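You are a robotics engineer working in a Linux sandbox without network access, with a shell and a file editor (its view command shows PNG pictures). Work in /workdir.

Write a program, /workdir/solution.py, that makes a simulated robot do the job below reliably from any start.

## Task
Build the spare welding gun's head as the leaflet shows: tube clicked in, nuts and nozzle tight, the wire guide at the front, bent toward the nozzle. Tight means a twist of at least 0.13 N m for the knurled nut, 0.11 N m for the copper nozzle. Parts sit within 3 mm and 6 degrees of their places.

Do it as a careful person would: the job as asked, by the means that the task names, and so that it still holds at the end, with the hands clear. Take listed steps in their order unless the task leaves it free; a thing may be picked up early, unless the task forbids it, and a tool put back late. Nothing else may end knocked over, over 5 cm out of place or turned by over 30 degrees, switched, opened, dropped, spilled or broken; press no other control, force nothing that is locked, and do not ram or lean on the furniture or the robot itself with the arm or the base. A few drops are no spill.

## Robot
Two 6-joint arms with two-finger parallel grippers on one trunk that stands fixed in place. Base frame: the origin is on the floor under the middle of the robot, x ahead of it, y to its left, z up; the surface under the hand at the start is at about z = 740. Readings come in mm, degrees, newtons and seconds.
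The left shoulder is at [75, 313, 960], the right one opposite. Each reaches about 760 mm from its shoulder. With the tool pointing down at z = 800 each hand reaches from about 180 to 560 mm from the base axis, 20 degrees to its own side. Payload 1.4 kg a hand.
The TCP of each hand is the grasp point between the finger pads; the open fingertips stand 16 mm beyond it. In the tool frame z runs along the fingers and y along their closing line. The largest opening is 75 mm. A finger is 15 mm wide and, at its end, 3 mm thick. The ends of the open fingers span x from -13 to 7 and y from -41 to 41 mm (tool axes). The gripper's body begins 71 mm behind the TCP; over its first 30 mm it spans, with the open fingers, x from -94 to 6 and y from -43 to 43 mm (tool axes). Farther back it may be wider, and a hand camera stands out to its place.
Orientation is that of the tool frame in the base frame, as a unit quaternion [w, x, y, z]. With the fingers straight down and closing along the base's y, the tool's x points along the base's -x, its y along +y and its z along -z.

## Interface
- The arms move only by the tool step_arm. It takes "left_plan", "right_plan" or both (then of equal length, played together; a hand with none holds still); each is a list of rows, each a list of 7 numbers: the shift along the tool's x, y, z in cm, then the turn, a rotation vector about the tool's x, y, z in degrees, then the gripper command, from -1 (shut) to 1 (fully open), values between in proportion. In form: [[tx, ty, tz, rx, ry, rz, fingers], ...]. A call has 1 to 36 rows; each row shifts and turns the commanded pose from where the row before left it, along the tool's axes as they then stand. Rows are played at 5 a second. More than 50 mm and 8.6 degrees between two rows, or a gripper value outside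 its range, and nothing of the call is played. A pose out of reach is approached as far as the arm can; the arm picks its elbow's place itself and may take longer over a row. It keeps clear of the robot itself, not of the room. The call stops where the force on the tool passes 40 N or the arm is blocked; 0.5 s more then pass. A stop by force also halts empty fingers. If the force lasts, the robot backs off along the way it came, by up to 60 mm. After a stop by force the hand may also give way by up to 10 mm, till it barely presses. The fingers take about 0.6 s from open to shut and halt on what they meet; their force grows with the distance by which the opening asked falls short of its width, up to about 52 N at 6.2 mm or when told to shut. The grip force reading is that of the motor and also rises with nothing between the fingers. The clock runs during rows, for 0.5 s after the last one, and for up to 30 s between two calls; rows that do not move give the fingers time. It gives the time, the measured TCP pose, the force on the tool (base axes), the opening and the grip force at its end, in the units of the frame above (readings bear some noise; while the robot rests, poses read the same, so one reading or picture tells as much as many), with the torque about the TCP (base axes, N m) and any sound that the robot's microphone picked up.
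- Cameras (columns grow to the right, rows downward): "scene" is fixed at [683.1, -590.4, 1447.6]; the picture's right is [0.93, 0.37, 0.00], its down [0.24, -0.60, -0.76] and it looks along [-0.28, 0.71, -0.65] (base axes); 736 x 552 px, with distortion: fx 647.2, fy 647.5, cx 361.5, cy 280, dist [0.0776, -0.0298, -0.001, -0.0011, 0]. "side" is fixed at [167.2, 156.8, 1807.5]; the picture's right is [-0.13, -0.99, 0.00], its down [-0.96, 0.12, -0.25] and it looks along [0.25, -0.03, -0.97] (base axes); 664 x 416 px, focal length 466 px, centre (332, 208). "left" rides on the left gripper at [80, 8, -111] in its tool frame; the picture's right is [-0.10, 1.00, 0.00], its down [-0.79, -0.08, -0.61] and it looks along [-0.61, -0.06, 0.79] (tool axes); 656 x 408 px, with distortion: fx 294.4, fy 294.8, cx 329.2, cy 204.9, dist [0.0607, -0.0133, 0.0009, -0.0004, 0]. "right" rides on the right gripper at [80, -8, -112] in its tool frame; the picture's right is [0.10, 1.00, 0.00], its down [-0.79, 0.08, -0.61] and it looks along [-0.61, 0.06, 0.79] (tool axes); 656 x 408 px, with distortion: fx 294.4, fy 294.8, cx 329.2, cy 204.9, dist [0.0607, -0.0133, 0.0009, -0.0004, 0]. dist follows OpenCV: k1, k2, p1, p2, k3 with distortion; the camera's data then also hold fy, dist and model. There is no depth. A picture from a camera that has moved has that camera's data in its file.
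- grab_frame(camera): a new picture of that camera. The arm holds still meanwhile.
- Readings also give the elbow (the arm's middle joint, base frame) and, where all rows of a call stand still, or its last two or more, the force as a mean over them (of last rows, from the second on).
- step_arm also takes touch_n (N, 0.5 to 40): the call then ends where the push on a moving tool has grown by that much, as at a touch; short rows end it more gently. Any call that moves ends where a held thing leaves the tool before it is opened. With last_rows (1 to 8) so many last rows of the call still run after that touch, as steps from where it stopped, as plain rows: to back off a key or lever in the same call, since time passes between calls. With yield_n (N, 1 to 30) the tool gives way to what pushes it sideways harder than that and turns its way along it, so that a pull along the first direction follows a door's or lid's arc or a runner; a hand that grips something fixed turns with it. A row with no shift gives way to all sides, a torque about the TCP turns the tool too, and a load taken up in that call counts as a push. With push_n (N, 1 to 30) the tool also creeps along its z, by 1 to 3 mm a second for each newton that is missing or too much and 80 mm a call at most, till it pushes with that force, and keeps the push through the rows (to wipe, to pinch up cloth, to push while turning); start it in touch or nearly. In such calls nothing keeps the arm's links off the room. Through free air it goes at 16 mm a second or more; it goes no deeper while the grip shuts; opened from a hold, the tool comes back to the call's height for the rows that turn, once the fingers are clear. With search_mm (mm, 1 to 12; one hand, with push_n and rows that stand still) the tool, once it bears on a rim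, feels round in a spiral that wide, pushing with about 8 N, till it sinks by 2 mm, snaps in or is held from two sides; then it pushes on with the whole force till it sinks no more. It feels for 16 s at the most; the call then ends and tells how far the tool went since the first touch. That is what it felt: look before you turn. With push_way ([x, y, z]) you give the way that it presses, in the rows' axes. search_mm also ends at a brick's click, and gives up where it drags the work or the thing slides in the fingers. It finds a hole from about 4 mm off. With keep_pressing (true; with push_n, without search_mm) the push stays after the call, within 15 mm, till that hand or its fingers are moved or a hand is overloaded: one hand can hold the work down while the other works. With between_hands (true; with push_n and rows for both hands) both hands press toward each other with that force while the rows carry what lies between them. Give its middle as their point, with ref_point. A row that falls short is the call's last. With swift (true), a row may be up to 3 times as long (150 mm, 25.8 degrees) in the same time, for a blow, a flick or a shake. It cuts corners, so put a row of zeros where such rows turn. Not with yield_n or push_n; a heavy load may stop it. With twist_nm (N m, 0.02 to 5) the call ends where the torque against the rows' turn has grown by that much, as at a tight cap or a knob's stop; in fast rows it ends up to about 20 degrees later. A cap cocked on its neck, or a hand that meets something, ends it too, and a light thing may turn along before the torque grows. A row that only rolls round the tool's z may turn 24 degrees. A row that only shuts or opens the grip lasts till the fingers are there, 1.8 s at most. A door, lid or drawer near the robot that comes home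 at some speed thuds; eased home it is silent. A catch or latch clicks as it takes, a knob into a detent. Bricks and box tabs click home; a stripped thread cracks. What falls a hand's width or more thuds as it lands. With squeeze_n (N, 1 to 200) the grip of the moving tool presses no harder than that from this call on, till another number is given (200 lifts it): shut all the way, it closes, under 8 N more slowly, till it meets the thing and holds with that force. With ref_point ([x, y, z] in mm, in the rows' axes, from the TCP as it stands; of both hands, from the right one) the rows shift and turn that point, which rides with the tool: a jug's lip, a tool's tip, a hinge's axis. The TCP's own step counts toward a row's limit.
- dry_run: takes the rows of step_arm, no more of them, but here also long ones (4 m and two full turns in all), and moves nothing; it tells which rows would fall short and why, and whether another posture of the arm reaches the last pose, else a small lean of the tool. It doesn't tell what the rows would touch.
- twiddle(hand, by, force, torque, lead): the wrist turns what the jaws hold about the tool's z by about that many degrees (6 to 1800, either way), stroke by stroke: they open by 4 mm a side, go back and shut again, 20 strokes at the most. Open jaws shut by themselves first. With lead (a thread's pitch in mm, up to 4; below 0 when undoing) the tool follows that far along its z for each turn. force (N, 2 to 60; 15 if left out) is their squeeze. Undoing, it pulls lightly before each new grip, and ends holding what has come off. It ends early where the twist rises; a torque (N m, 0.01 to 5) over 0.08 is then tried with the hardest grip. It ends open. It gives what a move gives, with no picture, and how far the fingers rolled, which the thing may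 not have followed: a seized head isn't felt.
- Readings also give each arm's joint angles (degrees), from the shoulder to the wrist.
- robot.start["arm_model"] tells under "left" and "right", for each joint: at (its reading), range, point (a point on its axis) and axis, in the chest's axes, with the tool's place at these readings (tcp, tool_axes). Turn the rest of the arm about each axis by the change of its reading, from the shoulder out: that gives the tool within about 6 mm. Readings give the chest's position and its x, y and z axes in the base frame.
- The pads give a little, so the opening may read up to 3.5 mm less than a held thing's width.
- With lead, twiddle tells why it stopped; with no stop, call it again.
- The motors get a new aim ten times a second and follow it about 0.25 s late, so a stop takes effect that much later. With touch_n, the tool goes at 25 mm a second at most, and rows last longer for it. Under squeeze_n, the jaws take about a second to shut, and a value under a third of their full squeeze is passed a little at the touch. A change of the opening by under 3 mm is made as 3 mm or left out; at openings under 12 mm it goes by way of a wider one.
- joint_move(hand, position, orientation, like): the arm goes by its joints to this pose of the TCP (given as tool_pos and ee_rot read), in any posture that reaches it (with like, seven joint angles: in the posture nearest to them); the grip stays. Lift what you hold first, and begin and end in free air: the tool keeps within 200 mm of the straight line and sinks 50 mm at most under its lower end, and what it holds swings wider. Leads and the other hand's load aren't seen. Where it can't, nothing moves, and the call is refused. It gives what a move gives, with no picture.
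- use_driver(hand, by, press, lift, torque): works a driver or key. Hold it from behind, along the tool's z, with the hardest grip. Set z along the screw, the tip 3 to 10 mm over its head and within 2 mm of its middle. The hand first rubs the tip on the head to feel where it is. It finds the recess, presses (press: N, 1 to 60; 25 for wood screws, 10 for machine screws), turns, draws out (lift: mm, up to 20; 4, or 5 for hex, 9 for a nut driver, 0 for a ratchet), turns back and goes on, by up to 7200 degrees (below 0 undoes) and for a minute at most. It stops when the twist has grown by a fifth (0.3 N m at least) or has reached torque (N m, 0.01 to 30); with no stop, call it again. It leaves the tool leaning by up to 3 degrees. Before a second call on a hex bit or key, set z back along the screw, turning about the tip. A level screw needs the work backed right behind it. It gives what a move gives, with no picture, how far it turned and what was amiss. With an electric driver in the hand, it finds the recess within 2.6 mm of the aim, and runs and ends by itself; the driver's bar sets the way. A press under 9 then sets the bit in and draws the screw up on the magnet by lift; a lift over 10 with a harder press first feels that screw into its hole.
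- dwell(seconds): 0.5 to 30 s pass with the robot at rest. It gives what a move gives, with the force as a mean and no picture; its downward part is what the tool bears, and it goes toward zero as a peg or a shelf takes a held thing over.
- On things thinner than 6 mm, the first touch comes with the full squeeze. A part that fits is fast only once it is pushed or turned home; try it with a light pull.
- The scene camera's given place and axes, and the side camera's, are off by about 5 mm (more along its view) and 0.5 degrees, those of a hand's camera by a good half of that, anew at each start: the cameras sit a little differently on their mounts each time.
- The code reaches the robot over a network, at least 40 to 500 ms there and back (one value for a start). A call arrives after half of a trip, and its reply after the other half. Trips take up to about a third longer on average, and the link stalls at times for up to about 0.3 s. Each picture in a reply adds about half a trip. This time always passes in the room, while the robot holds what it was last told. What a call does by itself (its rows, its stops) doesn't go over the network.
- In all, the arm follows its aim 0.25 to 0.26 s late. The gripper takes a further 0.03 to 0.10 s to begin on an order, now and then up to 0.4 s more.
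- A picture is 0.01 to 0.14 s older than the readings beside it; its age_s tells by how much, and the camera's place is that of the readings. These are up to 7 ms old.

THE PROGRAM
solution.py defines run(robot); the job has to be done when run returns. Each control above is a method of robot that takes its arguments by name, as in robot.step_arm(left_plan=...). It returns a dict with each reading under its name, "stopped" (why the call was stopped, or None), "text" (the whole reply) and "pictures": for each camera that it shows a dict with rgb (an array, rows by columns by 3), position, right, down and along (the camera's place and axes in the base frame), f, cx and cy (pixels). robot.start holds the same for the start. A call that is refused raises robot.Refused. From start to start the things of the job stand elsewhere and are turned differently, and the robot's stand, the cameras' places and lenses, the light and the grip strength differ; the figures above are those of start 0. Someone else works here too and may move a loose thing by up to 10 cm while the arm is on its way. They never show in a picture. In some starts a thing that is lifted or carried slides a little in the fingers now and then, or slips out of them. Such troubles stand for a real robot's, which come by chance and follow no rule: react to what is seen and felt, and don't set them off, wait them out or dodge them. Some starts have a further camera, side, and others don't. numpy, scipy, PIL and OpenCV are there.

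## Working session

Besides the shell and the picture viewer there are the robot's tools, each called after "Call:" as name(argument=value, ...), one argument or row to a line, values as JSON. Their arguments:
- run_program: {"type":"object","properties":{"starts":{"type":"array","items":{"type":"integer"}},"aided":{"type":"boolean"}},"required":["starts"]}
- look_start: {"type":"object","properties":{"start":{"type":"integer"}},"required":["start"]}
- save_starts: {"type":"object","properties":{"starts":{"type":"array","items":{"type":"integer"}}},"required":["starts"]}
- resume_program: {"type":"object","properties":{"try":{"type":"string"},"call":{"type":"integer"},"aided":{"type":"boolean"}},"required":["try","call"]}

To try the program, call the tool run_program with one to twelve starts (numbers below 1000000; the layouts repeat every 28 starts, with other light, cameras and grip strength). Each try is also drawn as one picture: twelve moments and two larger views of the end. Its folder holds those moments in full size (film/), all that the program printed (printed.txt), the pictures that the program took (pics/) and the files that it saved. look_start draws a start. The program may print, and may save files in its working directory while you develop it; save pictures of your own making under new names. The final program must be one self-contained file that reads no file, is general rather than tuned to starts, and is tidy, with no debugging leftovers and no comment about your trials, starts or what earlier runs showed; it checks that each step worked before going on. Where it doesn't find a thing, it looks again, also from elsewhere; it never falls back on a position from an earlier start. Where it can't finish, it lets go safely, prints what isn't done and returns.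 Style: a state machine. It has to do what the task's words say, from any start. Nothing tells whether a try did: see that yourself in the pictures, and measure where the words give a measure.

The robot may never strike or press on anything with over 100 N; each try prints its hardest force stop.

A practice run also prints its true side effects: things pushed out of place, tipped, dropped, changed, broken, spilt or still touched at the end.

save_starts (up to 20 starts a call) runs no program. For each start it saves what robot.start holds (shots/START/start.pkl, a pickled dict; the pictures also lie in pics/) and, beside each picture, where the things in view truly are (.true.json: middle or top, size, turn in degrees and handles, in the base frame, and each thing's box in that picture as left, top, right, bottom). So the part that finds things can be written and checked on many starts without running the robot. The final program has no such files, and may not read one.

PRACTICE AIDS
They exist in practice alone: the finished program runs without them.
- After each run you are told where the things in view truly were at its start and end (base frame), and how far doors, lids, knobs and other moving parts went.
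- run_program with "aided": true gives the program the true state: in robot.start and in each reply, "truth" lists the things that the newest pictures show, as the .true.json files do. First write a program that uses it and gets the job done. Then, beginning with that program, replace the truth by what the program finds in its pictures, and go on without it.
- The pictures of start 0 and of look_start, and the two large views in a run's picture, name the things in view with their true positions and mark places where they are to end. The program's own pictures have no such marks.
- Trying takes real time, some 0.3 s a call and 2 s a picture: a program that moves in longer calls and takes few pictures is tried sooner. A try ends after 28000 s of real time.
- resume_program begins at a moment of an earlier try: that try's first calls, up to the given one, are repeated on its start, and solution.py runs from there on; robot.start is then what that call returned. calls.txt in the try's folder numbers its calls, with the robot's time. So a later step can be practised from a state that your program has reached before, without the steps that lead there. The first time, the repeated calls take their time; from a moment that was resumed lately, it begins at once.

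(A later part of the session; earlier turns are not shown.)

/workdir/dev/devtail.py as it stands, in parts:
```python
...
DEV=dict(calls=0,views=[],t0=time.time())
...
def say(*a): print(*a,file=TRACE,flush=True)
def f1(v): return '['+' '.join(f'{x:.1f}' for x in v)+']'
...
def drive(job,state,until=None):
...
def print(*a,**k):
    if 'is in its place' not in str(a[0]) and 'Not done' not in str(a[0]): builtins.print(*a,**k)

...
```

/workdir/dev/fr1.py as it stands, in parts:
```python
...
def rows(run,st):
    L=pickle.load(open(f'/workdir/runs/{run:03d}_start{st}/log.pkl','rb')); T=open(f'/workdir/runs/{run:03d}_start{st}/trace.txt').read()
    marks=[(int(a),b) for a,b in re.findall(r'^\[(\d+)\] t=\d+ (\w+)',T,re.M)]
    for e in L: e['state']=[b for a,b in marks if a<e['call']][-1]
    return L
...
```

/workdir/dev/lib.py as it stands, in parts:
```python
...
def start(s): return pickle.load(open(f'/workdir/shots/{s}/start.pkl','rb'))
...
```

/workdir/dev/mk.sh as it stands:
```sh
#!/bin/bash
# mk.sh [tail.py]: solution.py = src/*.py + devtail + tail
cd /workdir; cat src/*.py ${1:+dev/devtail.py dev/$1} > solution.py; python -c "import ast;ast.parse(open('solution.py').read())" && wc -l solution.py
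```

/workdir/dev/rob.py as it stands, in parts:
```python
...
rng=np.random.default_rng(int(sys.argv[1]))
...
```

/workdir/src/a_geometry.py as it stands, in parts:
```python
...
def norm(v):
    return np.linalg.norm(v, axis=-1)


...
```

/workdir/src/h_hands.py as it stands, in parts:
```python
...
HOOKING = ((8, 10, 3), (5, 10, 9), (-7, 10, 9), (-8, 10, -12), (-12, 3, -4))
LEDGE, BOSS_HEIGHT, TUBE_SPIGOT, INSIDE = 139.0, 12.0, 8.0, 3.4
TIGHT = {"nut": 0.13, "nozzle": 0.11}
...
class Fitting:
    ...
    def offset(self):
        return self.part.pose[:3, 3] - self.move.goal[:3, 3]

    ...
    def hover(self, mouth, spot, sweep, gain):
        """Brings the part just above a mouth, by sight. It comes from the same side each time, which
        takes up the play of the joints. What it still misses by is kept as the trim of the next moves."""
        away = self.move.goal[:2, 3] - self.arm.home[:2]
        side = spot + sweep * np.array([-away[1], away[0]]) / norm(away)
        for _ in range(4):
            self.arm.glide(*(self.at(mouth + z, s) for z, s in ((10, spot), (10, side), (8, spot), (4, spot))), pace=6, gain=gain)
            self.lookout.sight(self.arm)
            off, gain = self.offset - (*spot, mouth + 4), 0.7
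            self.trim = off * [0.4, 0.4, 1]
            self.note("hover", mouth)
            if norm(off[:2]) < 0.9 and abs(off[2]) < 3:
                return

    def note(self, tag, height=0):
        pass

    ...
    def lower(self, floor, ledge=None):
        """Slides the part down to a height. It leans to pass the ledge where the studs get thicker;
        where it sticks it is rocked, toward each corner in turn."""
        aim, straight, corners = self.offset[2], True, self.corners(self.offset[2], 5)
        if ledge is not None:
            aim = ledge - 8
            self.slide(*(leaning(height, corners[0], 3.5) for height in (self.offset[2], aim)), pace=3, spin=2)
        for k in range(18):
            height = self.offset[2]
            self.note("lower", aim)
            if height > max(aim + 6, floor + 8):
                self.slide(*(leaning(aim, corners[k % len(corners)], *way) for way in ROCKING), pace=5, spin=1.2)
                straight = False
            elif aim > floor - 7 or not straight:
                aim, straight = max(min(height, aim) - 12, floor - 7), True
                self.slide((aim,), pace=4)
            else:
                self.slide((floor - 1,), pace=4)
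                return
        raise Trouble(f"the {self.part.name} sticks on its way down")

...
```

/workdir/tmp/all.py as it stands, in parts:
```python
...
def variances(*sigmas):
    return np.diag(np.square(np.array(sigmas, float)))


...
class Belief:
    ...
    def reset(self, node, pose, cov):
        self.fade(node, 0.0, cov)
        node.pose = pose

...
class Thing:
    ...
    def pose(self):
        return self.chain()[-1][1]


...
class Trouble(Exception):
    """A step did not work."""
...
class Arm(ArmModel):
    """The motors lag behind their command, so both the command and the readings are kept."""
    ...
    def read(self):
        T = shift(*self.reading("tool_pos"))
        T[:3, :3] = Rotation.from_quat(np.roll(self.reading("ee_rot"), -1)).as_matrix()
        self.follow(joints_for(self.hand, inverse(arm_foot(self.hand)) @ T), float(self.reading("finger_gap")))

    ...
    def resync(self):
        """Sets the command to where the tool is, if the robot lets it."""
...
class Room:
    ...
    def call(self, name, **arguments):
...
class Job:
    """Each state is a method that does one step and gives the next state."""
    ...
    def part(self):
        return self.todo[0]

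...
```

```bash
cd /workdir/dev; python - <<'E'
import glob,re,numpy as np,collections
np.set_printoptions(precision=1,suppress=True,linewidth=200)
S=collections.defaultdict(list)
for d in sorted(glob.glob('/workdir/runs/04[3467]_start*')):
    try: L=open(d+'/trace.txt').read().split('\n')
    except: continue
    for l in L:
        m=re.match(r'\[\d+\] t=\d+ ([A-Z_]+) ?(\w*)',l)
        if m: part=m[2]
        m=re.match(r'  \[(\d+)\] lower +off \[(.*?)\] rot \[(.*?)\]',l)
        if m:
            v=np.array((m[2]+' '+m[3]).split(),float); S[part].append(np.linalg.norm(v[:2]))
            if np.linalg.norm(v[:2])>5: print(d[-11:],part,m[1],v)
for k in S: print(k,len(S[k]),np.percentile(S[k],[50,95,99,100]))
E
sed -n '/NEXT_PART coll/,/NEXT_PART focus/p' ../runs/046_start39/trace.txt | cut -c1-150 | sed -n 8,30p; sed -n '/FIT guide/,/CHECK guide/p' ../runs/047_start30/trace.txt | cut -c1-150 | head -32
```

```text
046_start33 guide 460 [-2.3 -4.6 -0.1  4.6 -3.4  0.9]
047_start29 seal 123 [ 11.3   0.4 -18.7   5.6 -10.6  -2.3]
047_start29 seal 124 [14.8  3.7 10.2  2.1 -9.9 -1.9]
047_start29 seal 125 [ 15.1   3.9  11.6   2.1 -10.   -2. ]
collimator 191 [0.9 2.5 3.4 4.1]
focus 153 [0.9 2.2 2.8 3. ]
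seal 117 [ 0.9  2.8 14.6 15.6]
cover 181 [1.3 2.2 2.5 2.7]
front 59 [1.1 2.5 3.1 3.3]
scale 76 [1.1 2.3 2.4 2.5]
guide 196 [1.  3.3 4.4 5.1]
[38] t=72 SET_DOWN collimator lens
[44] t=83 PLAN collimator lens
  left width 40 open 58 tilt 30->30 tcp [-5.3 0.0 19.1] FIT at [5.0 -120.0 -0.1] lean 0
[44] t=83 APPROACH collimator lens
   v15 gun q0.89 c0.79 n60; coll q0.86 c0.82 n110; seal q0.87 c0.88 n69; fron q0.82 c0.89 n141; knur q0.86 c0.57 n23; guid q0.87 c0.95 n162
[47] t=95 TAKE collimator lens
  [50] glance tool-in-goal [-2.3 0.9 -20.0 -0.3 0.2 0.1] goal moved [0.0 -0.0 -0.0] v16 gun q0.88 c0.86 n60; coll q0.83 c0.81 n110
[56] t=105 FIT collimator lens
  [61] hover  off [-3.6 -2.8 3.8] rot [-0.1 0.6 0.1] lead [2.8 4.4 6.4] F [-8.3 1.4 -3.2] v18 coll q0.85 c0.80 n92 
  [63] hover  off [-2.3 -0.4 6.1] rot [0.1 0.0 -0.0] lead [2.9 3.1 4.8] F [-6.3 2.6 -1.6] v19 coll q0.85 c0.80 n92 
  [65] hover  off [-0.8 1.0 4.3] rot [0.6 -0.1 0.2] lead [3.9 3.1 4.8] F [-10.0 2.0 -3.0] v20 coll q0.83 c0.80 n92 
  [67] hover  off [-0.2 1.9 9.9] rot [0.7 -0.3 0.1] lead [2.6 -0.7 -0.9] F [-1.8 0.8 -1.0] v21 coll q0.84 c0.80 n92 
  [68] land   off [-0.5 0.8 0.6] rot [0.3 -0.4 -0.0] lead [4.5 2.5 -7.2] F [-5.0 2.4 1.6] 
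  [70] hover  off [2.6 2.0 12.5] rot [1.2 -0.7 -0.1] lead [0.9 -1.6 -3.4] F [-4.3 0.3 -1.2] v22 coll q0.86 c0.80 n92 
  [72] hover  off [0.7 -2.8 6.9] rot [-0.1 -0.2 -0.2] lead [0.6 0.7 -4.2] F [-9.7 1.9 0.2] v23 coll q0.85 c0.80 n92 
  [74] hover  off [1.0 1.1 3.7] rot [0.3 -0.5 0.1] lead [1.4 -1.2 -2.4] F [-8.0 2.3 -1.8] v24 coll q0.85 c0.80 n92 
  [76] hover  off [0.6 -2.0 2.6] rot [-0.6 0.2 -0.1] lead [1.2 -0.9 -2.8] F [1.2 -0.6 1.8] v25 coll q0.85 c0.80 n92 
  [77] land   off [2.5 2.1 7.8] rot [1.0 -0.6 -0.0] lead [-0.2 -1.5 -14.5] F [-5.6 0.7 3.1] 
  [79] hover  off [2.2 1.7 13.8] rot [1.5 -0.6 -0.0] lead [-0.9 -3.2 -12.3] F [-8.7 1.4 -0.2] v26 coll q0.85 c0.80 n92 
  [81] hover  off [0.6 -0.4 8.4] rot [0.7 -0.4 0.0] lead [-0.9 -3.3 -13.5] F [-8.1 1.0 0.1] v27 coll q0.85 c0.80 n92 
  [83] hover  off [-0.0 -3.3 2.5] rot [-0.4 -0.0 -0.0] lead [-0.8 -2.8 -11.7] F [-7.1 1.5 -0.1] v28 coll q0.85 c0.80 n92 
  [85] hover  off [-0.5 1.8 -3.3] rot [-0.2 0.4 0.0] lead [-1.2 -6.1 -4.2] F [1.7 0.3 0.8] v29 coll q0.84 c0.80 n92 
  [86] land   off [2.2 13.1 12.8] rot [4.3 -0.7 0.3] lead [-2.4 -16.0 -22.6] F [2.3 0.3 3.1] 
[417] t=906 FIT guide arm
  [421] hover  off [-4.2 -3.0 -3.8] rot [-0.6 -0.9 0.3] lead [1.0 5.6 6.2] F [2.4 3.1 0.6] v84 guid q0.85 c0.50 n74 
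  [423] hover  off [-2.0 -0.3 2.5] rot [-0.0 -0.2 -0.6] lead [2.6 4.8 5.5] F [5.7 6.9 1.6] v85 guid q0.87 c0.49 n74 
  [425] hover  off [1.2 -0.8 3.8] rot [0.4 -0.4 -0.2] lead [1.0 5.1 5.0] F [5.7 5.9 1.5] v86 guid q0.87 c0.47 n74 
  [427] hover  off [-0.9 0.9 3.9] rot [0.1 0.0 -0.1] lead [2.0 4.2 6.0] F [1.5 2.6 0.3] v87 guid q0.86 c0.50 n74 
  [428] land   off [-1.3 2.6 0.6] rot [1.4 1.3 -0.1] lead [3.1 2.7 -7.9] F [0.4 0.5 2.8] 
  [430] hover  off [0.5 -0.1 3.7] rot [0.2 0.1 -0.2] lead [1.4 3.8 5.7] F [0.3 0.7 -0.6] v88 guid q0.86 c0.47 n73 
  [432] hover  off [1.6 -2.2 2.2] rot [-0.4 -0.1 0.0] lead [1.6 5.8 7.0] F [-3.5 -5.0 -3.1] v89 guid q0.86 c0.49 n73 
  [434] hover  off [0.4 -0.6 4.1] rot [0.2 0.1 -0.1] lead [0.5 3.6 5.6] F [4.1 7.4 3.0] v90 guid q0.87 c0.49 n74 
  [435] land   off [0.8 -0.2 -7.4] rot [0.7 0.5 0.0] lead [1.6 4.4 1.0] F [-1.4 -0.1 -0.3] 
  [437] hover  off [0.3 -0.1 7.0] rot [0.2 0.3 -0.0] lead [1.5 4.3 4.4] F [1.2 2.3 -0.3] v91 guid q0.88 c0.50 n71 
  [439] hover  off [0.5 -1.6 1.2] rot [-0.2 0.1 0.1] lead [1.3 4.6 7.1] F [4.3 5.2 1.3] v92 guid q0.86 c0.48 n71 
  [440] land   off [-0.7 -0.4 -6.8] rot [0.2 0.5 0.1] lead [2.0 3.6 1.3] F [0.5 0.6 0.0] 
  [442] hover  off [-0.7 0.1 5.6] rot [0.2 0.3 0.1] lead [1.9 3.9 3.6] F [2.0 3.2 1.0] v93 guid q0.86 c0.48 n72 
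  [444] hover  off [0.4 -1.4 3.3] rot [-0.2 -0.0 -0.2] lead [1.8 5.3 5.0] F [1.6 2.2 0.5] v94 guid q0.87 c0.47 n71 
  [446] hover  off [-0.0 -0.4 2.7] rot [-0.0 0.0 0.1] lead [2.1 4.7 5.9] F [1.5 1.8 -0.4] v95 guid q0.86 c0.47 n72 
  [447] land   off [1.4 -0.1 -6.6] rot [0.3 0.4 0.1] lead [1.2 5.0 -0.7] F [1.6 2.8 2.9] 
  [449] hover  off [1.6 -3.6 0.7] rot [-0.2 -0.2 0.2] lead [0.9 5.3 7.6] F [2.1 3.0 0.2] v96 guid q0.86 c0.48 n72 
  [451] hover  off [0.3 -2.9 4.5] rot [-0.0 0.2 -0.0] lead [0.7 4.7 6.4] F [0.7 2.4 -0.2] v97 guid q0.87 c0.49 n72 
  [452] land   off [-1.9 -1.4 -6.6] rot [0.9 1.0 0.1] lead [3.0 3.4 -0.0] F [1.0 0.9 1.8] 
  [454] hover  off [-0.6 1.0 5.1] rot [0.2 0.1 -0.1] lead [1.7 4.0 5.8] F [1.0 2.3 0.3] v98 guid q0.86 c0.49 n72 
  [456] hover  off [0.9 -0.2 2.6] rot [-0.0 0.2 0.0] lead [1.9 5.5 7.5] F [2.0 2.5 -0.2] v99 guid q0.87 c0.49 n74 
  [457] land   off [0.8 0.6 0.0] rot [0.9 0.8 -0.0] lead [0.9 4.7 -5.4] F [0.2 2.3 3.2] 
  [459] hover  off [1.6 -5.7 4.6] rot [0.2 0.2 -0.2] lead [0.5 5.1 4.3] F [6.6 7.3 2.4] v100 guid q0.88 c0.49 n72 
  [461] hover  off [-0.2 -3.5 5.9] rot [0.1 0.0 -0.1] lead [1.4 4.4 4.2] F [1.7 1.9 -0.4] v101 guid q0.87 c0.50 n72 
  [463] hover  off [-0.2 -4.2 2.5] rot [-0.2 -0.1 -0.0] lead [1.8 4.1 5.6] F [2.7 2.1 -0.3] v102 guid q0.86 c0.49 n72 
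  [465] hover  off [0.6 -4.6 2.6] rot [-0.2 -0.1 0.1] lead [2.3 4.7 6.7] F [1.8 2.9 -0.7] v103 guid q0.86 c0.48 n72 
  [466] land   off [1.3 -3.6 -13.0] rot [-0.0 -0.0 0.2] lead [1.2 3.6 5.9] F [1.6 2.2 -0.1] 
  [466] lower  off [1.3 -3.6 0.0] rot [-0.0 -0.0 0.2] lead [1.2 3.6 5.9] F [1.6 2.2 -0.1] 
  [467] lower  off [1.1 -2.2 4.1] rot [-0.1 0.1 0.2] lead [0.6 6.5 2.5] F [4.3 6.7 1.0] 
  [468] lower  off [0.8 -2.3 3.0] rot [-0.2 0.0 0.3] lead [0.9 6.6 3.5] F [0.8 1.5 0.1] 
  [469] lower  off [0.7 -2.1 2.0] rot [-0.3 0.0 0.3] lead [1.0 6.3 4.3] F [0.2 2.6 0.3] 
```

```bash
cd /workdir; cat > dev/ed.py <<'E'
def sub(p,a,b):
    p='/workdir/src/'+p; s=open(p).read(); assert s.count(a)==1,(p,a,s.count(a)); open(p,'w').write(s.replace(a,b))
E
cd dev; python - <<'E'
from ed import sub
sub('h_hands.py','''            if norm(off[:2]) < 0.9 and abs(off[2]) < 3:
                return
''','''            if norm(off[:2]) < 0.9 and abs(off[2]) < 3:
                return
        if norm(off) > ASTRAY:
            raise Trouble(f"the {self.part.name} cannot be brought over its place")
''')
sub('h_hands.py','''            self.note("lower", aim)
''','''            self.note("lower", aim)
            if norm(self.offset[:2]) > ASTRAY:
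                raise Trouble(f"the {self.part.name} has gone beside its place")
''')
sub('h_hands.py','''LEDGE, BOSS_HEIGHT, TUBE_SPIGOT, INSIDE = 139.0, 12.0, 8.0, 3.4''','''LEDGE, BOSS_HEIGHT, TUBE_SPIGOT = 139.0, 12.0, 8.0
INSIDE, ASTRAY = 3.4, 9.0''')
E
sleep 420; cat /tmp/r1.txt /tmp/r2.txt
```

```text
1 [-1, 3] 38/1w72e44 59/1w40e47 37/1w72e44 38/1w72e44 40/1w72e44 21/1w20e57a90 23/1w20e46a90 25/1w15e51 30/1w18e53 29/1w22e50a90 25/1w13e50
11 [2, -5] 59/2w40e44 36/1w40e45 33/1w40e45 24/1w40e44 34/1w40e44 20/1w20e58a105 21/1w20e47a90 30/1w15e44 23/1w18e58 23/1w22e50a105 33/1w13e46
0 [-3, -2] 25/1w40e64 23/1w40e48 24/1w40e48 25/1w40e57 26/1w40e48 19/1w20e60a120 19/1w20e64a120 23/1w15e45 45/2w18e69 39/1w22e108a120 26/1w13e48
2 [-4, -3] 29/1w40e64 21/1w40e54 24/1w40e48 26/1w40e57 23/1w40e55 18/1w20e66a120 19/1w20e64a105 23/1w15e45 39/1w18e45 22/1w22e61a120 26/1w13e48
3 [3, -3] 31/1w40e48 25/1w40e48 30/1w40e48 27/1w40e48 25/1w40e48 20/1w20e65a105 20/1w20e57a105 18/1w15e53 25/1w18e50 24/1w22e61a105 21/1w13e61
4 [-5, 0] 19/1w40e86 28/1w40e76 20/1w40e86 20/1w40e86 22/1w40e104 21/1w20e106a135 19/1w20e89a135 17/1w15e101 27/1w18e100 23/1w22e102a120 29/1w13e123
5 [-1, 0] 39/1w40e69 37/1w40e66 33/1w40e63 45/1w72e42 38/1w40e41 19/1w20e59a120 18/1w20e67a135 16/1w15e67 28/1w18e78 43/1w22e126a120 20/1w13e86
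6 [-3, -1] 33/1w40e45 28/1w40e47 29/1w40e48 25/1w40e48 29/1w40e48 20/1w20e58a105 20/1w20e65a105 18/1w15e53 23/1w18e63 23/1w22e50a105 21/1w13e61
11 [-3, -5] 60/2w40e44 37/1w72e61 33/1w40e45 25/1w40e44 35/1w40e44 20/1w20e58a105 21/1w20e47a90 30/1w15e44 23/1w18e58 23/1w22e51a105 33/1w13e46
1 [-4, 0] 29/1w40e37 60/1w40e47 36/1w40e37 39/1w40e36 41/1w72e44 21/1w20e49a90 23/1w20e46a90 25/1w15e51 30/1w18e53 29/1w22e50a90 25/1w13e50
14 [-2, 0] 23/1w40e51 34/1w40e66 46/1w40e50 32/1w40e59 39/1w40e41 19/1w20e66a120 17/1w20e67a135 16/1w15e67 23/1w18e78 21/1w22e56a120 20/1w13e86
15 [-2, -1] 25/1w40e63 20/1w40e61 20/1w40e62 22/1w40e61 38/1w40e63 18/1w20e69a120 19/1w20e65a120 22/1w15e85 40/2w18e85 21/1w22e63a105 37/1w13e48
16 [-3, 0] 25/1w40e47 26/1w40e48 29/1w40e48 28/1w40e48 26/1w40e48 20/1w20e58a105 20/1w20e65a105 18/1w15e53 37/1w18e49 24/1w22e61a90 21/1w13e61
17 [-4, 2] 25/1w40e48 48/1w40e62 26/1w40e48 24/1w40e48 26/1w40e48 20/1w20e58a105 20/1w20e60a105 18/1w15e53 45/2w28e63 40/1w22e116a105 21/1w13e61
18 [-1, -2] 37/1w40e54 25/1w40e48 30/1w40e48 25/1w40e48 27/1w40e48 20/1w20e65a105 20/1w20e60a105 18/1w15e53 51/2w18e63 23/1w22e50a90 21/1w13e61
```

```bash
cd /workdir; cat dev/noscrew.py; sed -n '/NEXT_PART focus/,/ FIT focus/p;' runs/047_start47/trace.txt | cut -c1-200 | head -12; sed -n '/TROUBLE the focus/,/TAKE focus/p' runs/047_start47/trace.txt | cut -c1-200; grep -B8 -A10 "TROUBLE" runs/047_start44/trace.txt | cut -c1-200; tail -n +9 /tmp/r1.txt; tail -n +8 /tmp/r2.txt
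```

```text
DEV['most']=3
def screw(self):
    part=self.part; part.fast=part.fitted=True; self.room.belief.reset(part.node,part.pose,variances(.4,.4,.4,.3,.3,1)); self.todo.pop(0); return self.next_part
Job.screw=screw
def run(robot):
    job=Job(robot); drive(job,job.survey)
[56] t=109 NEXT_PART focus lens
[56] t=109 PLAN focus lens
  left width 40 open 58 tilt 32->32 tcp [-10.2 0.0 19.2] FIT at [-146.0 -97.7 -0.1] lean 0
[56] t=109 APPROACH focus lens
   v19 gun q0.81 c0.68 n89; focu q0.86 c0.83 n133; fron q0.83 c0.68 n86; knur q0.73 c0.79 n90; knur q0.86 c0.71 n73; guid q0.78 c0.61 n84; copp q0.87 c0.74 n84
[58] t=117 TAKE focus lens
  [61] glance tool-in-goal [1.0 0.6 -20.2 -0.0 0.0 -0.4] goal moved [-0.0 0.1 -0.0] v20 gun q0.81 c0.74 n76; focu q0.87 c0.82 n133
[67] t=130 FIT focus lens
[68] TROUBLE the focus lens slipped out of the fingers v20 gun q0.81 c0.74 n76; focu q0.87 c0.82 n133
[68] t=134 RECOVER focus lens
[71] t=138 PLAN focus lens
[71] t=138 FIND focus lens
[73] t=142 PLAN focus lens
  left width 40 open 58 tilt 32->32 tcp [-10.2 0.0 19.2] FIT at [-121.4 -62.8 -0.1] lean 0
[73] t=142 APPROACH focus lens
   v22 gun q0.84 c0.82 n152; focu q0.88 c0.84 n133; cove q0.85 c0.42 n36; fron q0.84 c0.65 n74; knur q0.75 c0.96 n81
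[75] t=150 TAKE focus lens
[436] t=943 NEXT_PART guide arm
[436] t=943 PLAN guide arm
  right width 17.7 open 59 tilt 28->28 tcp [-0.0 -39.3 19.4] FIT at [357.7 -70.3 0.1] lean 0
[436] t=943 APPROACH guide arm
   v85 gun q0.81 c0.84 n56; guid q0.85 c0.83 n171; copp q0.86 c0.94 n64
[438] t=958 TAKE guide arm
  [441] glance tool-in-goal [-8.8 -0.5 -17.4 0.2 -0.2 -0.3] goal moved [0.0 0.0 -0.0] v86 gun q0.83 c0.87 n52; guid q0.85 c0.83 n154
   [447] stopped: stopped in row 1 (right hand): the held thing left the tool (c=m)
[447] TROUBLE the guide arm slipped out of the fingers v86 gun q0.83 c0.87 n52; guid q0.85 c0.83 n154
[447] t=966 RECOVER guide arm
[450] t=970 PLAN guide arm
[450] t=970 FIND guide arm
[452] t=974 PLAN guide arm
  right width 17.7 open 39 tilt 32->32 tcp [-0.0 -39.1 19.2] FIT at [338.4 -52.1 0.0] lean 0
[452] t=974 APPROACH guide arm
   v88 gun q0.86 c0.90 n74; guid q0.87 c0.90 n142
[454] t=982 TAKE guide arm
  [457] glance tool-in-goal [0.9 1.1 -18.8 0.1 -0.1 -0.1] goal moved [-0.1 0.2 0.0] v89 gun q0.87 c0.88 n52; guid q0.85 c0.82 n147
[463] t=990 FIT guide arm
```

```bash
cd /workdir; cat > dev/drop.py <<'E'
DEV['most']=5
def screw(self):
    part=self.part; part.fast=part.fitted=True; self.room.belief.reset(part.node,part.pose,variances(.4,.4,.4,.3,.3,1)); self.todo.pop(0); return self.next_part
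Job.screw=screw
DROP={}
_step=Arm.step
def _drop(self,rows,command=None,**o):
    if self.load and DROP.get(id(self.load)) and len(rows)>7 and not o and sys_state[0]=='fit':
        share=DROP.pop(id(self.load)); k=max(1,int(share*len(rows))); part=self.load
        plan=[[*map(float,np.array(r)*[.1,.1,.1,1,1,1]),-1.0] for r in rows[:k]]; g=2*min(self.gap+14,75)/75-1
        plan+=[[0]*6+[g]]*2+[[0]*6+[-1.0]]*2
        self.room.call('step_arm',**{f'{self.hand}_plan':plan}); say(f"  [{DEV['calls']}] DROPPED {part.name} at {f1(part.pose[:3,3])}"); print('dropped',part.name,part.pose[:3,3].round())
        self.resync(); return _step(self,np.zeros((1,6)))
    return _step(self,rows,command,**o)
Arm.step=_drop
sys_state=['']
def run(robot):
    job=Job(robot); rng=np.random.default_rng(int(abs(robot.start['right_tool_pos'][0]*1000+robot.start['left_tool_pos'][2]*10+robot.start['right_wrist_force'][0]*70)))
    P=job.todo
    for p,chance in ((P[rng.choice(5,p=[.1,.1,.3,.1,.4])],.7),(P[5+rng.integers(2)],.5),(P[7],.6),(P[8],.5),(P[9],.4),(P[10],.8)):
        if rng.random()<chance: DROP[id(p)]=rng.uniform(.1,.6)
    def until(job,name): sys_state[0]=name
    drive(job,job.survey,until)
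E
sleep 240; tail -n +9 /tmp/r1.txt; tail -n +8 /tmp/r2.txt; pgrep -f rob.py
```

```text
7 [1, -4] 32/1w40e48 27/1w40e48 28/1w40e48 27/1w40e48 25/1w40e48 20/1w20e65a105 20/1w20e65a105 18/1w15e53 48/2w28e63 39/1w22e111a105 21/1w13e61
8 [-5, 2] 24/1w40e48 24/1w40e48 31/1w40e62 23/1w40e48 27/1w40e48 19/1w20e60a120 19/1w20e71a120 22/1w15e45 40/1w18e88 22/1w22e63a120 26/1w13e48
9 [-5, 2] 39/1w40e41 24/1w40e46 28/1w40e59 24/1w40e46 29/1w40e59 19/1w20e66a120 19/1w20e57a135 16/1w15e67 26/1w59e51 22/1w22e56a120 20/1w13e86
10 [0, -4] 25/1w40e47 30/1w40e48 27/1w40e48 34/1w40e59 29/1w40e48 20/1w20e58a105 20/1w20e60a105 18/1w15e53 55/2w18e63 40/1w22e116a90 21/1w13e61
19 [2, -3] 25/1w40e47 25/1w40e48 34/1w40e44 25/1w40e48 30/1w40e57 21/1w20e57a105 20/1w20e65a105 18/1w15e53 23/1w18e63 24/1w22e50a105 21/1w13e61
20 [-5, -2] 23/1w40e51 24/1w40e51 28/1w40e73 38/2w40e56 42/1w40e40 21/1w20e61a120 18/1w20e67a135 16/1w15e67 26/1w18e79 22/1w22e56a105 20/1w13e86
21 [-2, 1] 28/1w40e64 24/1w40e48 27/1w40e57 24/1w40e48 44/1w40e44 22/1w20e72a120 20/1w20e71a120 22/1w15e45 43/2w18e75 21/1w22e63a120 26/1w13e48
22 [-4, -5] 24/1w40e63 38/1w40e66 21/1w40e62 20/1w40e68 21/1w40e68 18/1w20e69a120 19/1w20e53a120 22/1w15e85 96/2w4e69 22/1w22e72a105 37/1w13e48
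23 [-2, -1] 25/1w40e47 28/1w40e48 27/1w40e48 25/1w40e48 42/1w40e59 20/1w20e58a105 20/1w20e65a105 18/1w15e53 23/1w18e63 42/1w22e72a105 21/1w13e61
10600
10602
```

```bash
cd /workdir; sleep 150; tail -n +13 /tmp/r1.txt; tail -n +13 /tmp/r2.txt; pkill -f rob.py; dev/mk.sh drop.py
```

```text
12 [-2, 0] 27/1w40e48 25/1w40e48 42/1w40e64 29/1w40e48 25/1w40e48 20/1w20e58a105 20/1w20e65a105 18/1w15e53 24/1w18e49 40/1w22e109a105 21/1w13e61
13 [2, 1] 28/1w40e48 25/1w40e48 42/1w72e55 26/1w40e48 26/1w40e48 20/1w20e65a105 20/1w20e65a105 18/1w15e53 25/1w18e49 24/1w22e50a105 21/1w13e61
24 [-1, 3] 39/1w40e66 24/1w40e46 24/1w40e59 38/1w40e41 41/2w40e46 20/1w20e59a120 19/1w20e57a135 16/1w15e67 25/1w18e72 44/1w22e126a105 20/1w13e86
25 [-1, 2] 24/1w40e63 32/1w40e63 20/1w40e62 21/1w40e61 25/1w40e62 18/1w20e69a135 19/1w20e65a120 21/1w15e85 27/1w59e55 20/1w22e63a105 37/1w13e48
26 [-3, -5] 25/1w40e51 32/1w40e60 26/1w40e51 37/1w40e40 30/1w40e45 20/1w20e64a105 20/1w20e53a120 16/1w15e66 29/1w18e67 41/1w22e77a105 20/1w13e76
2287 solution.py
```

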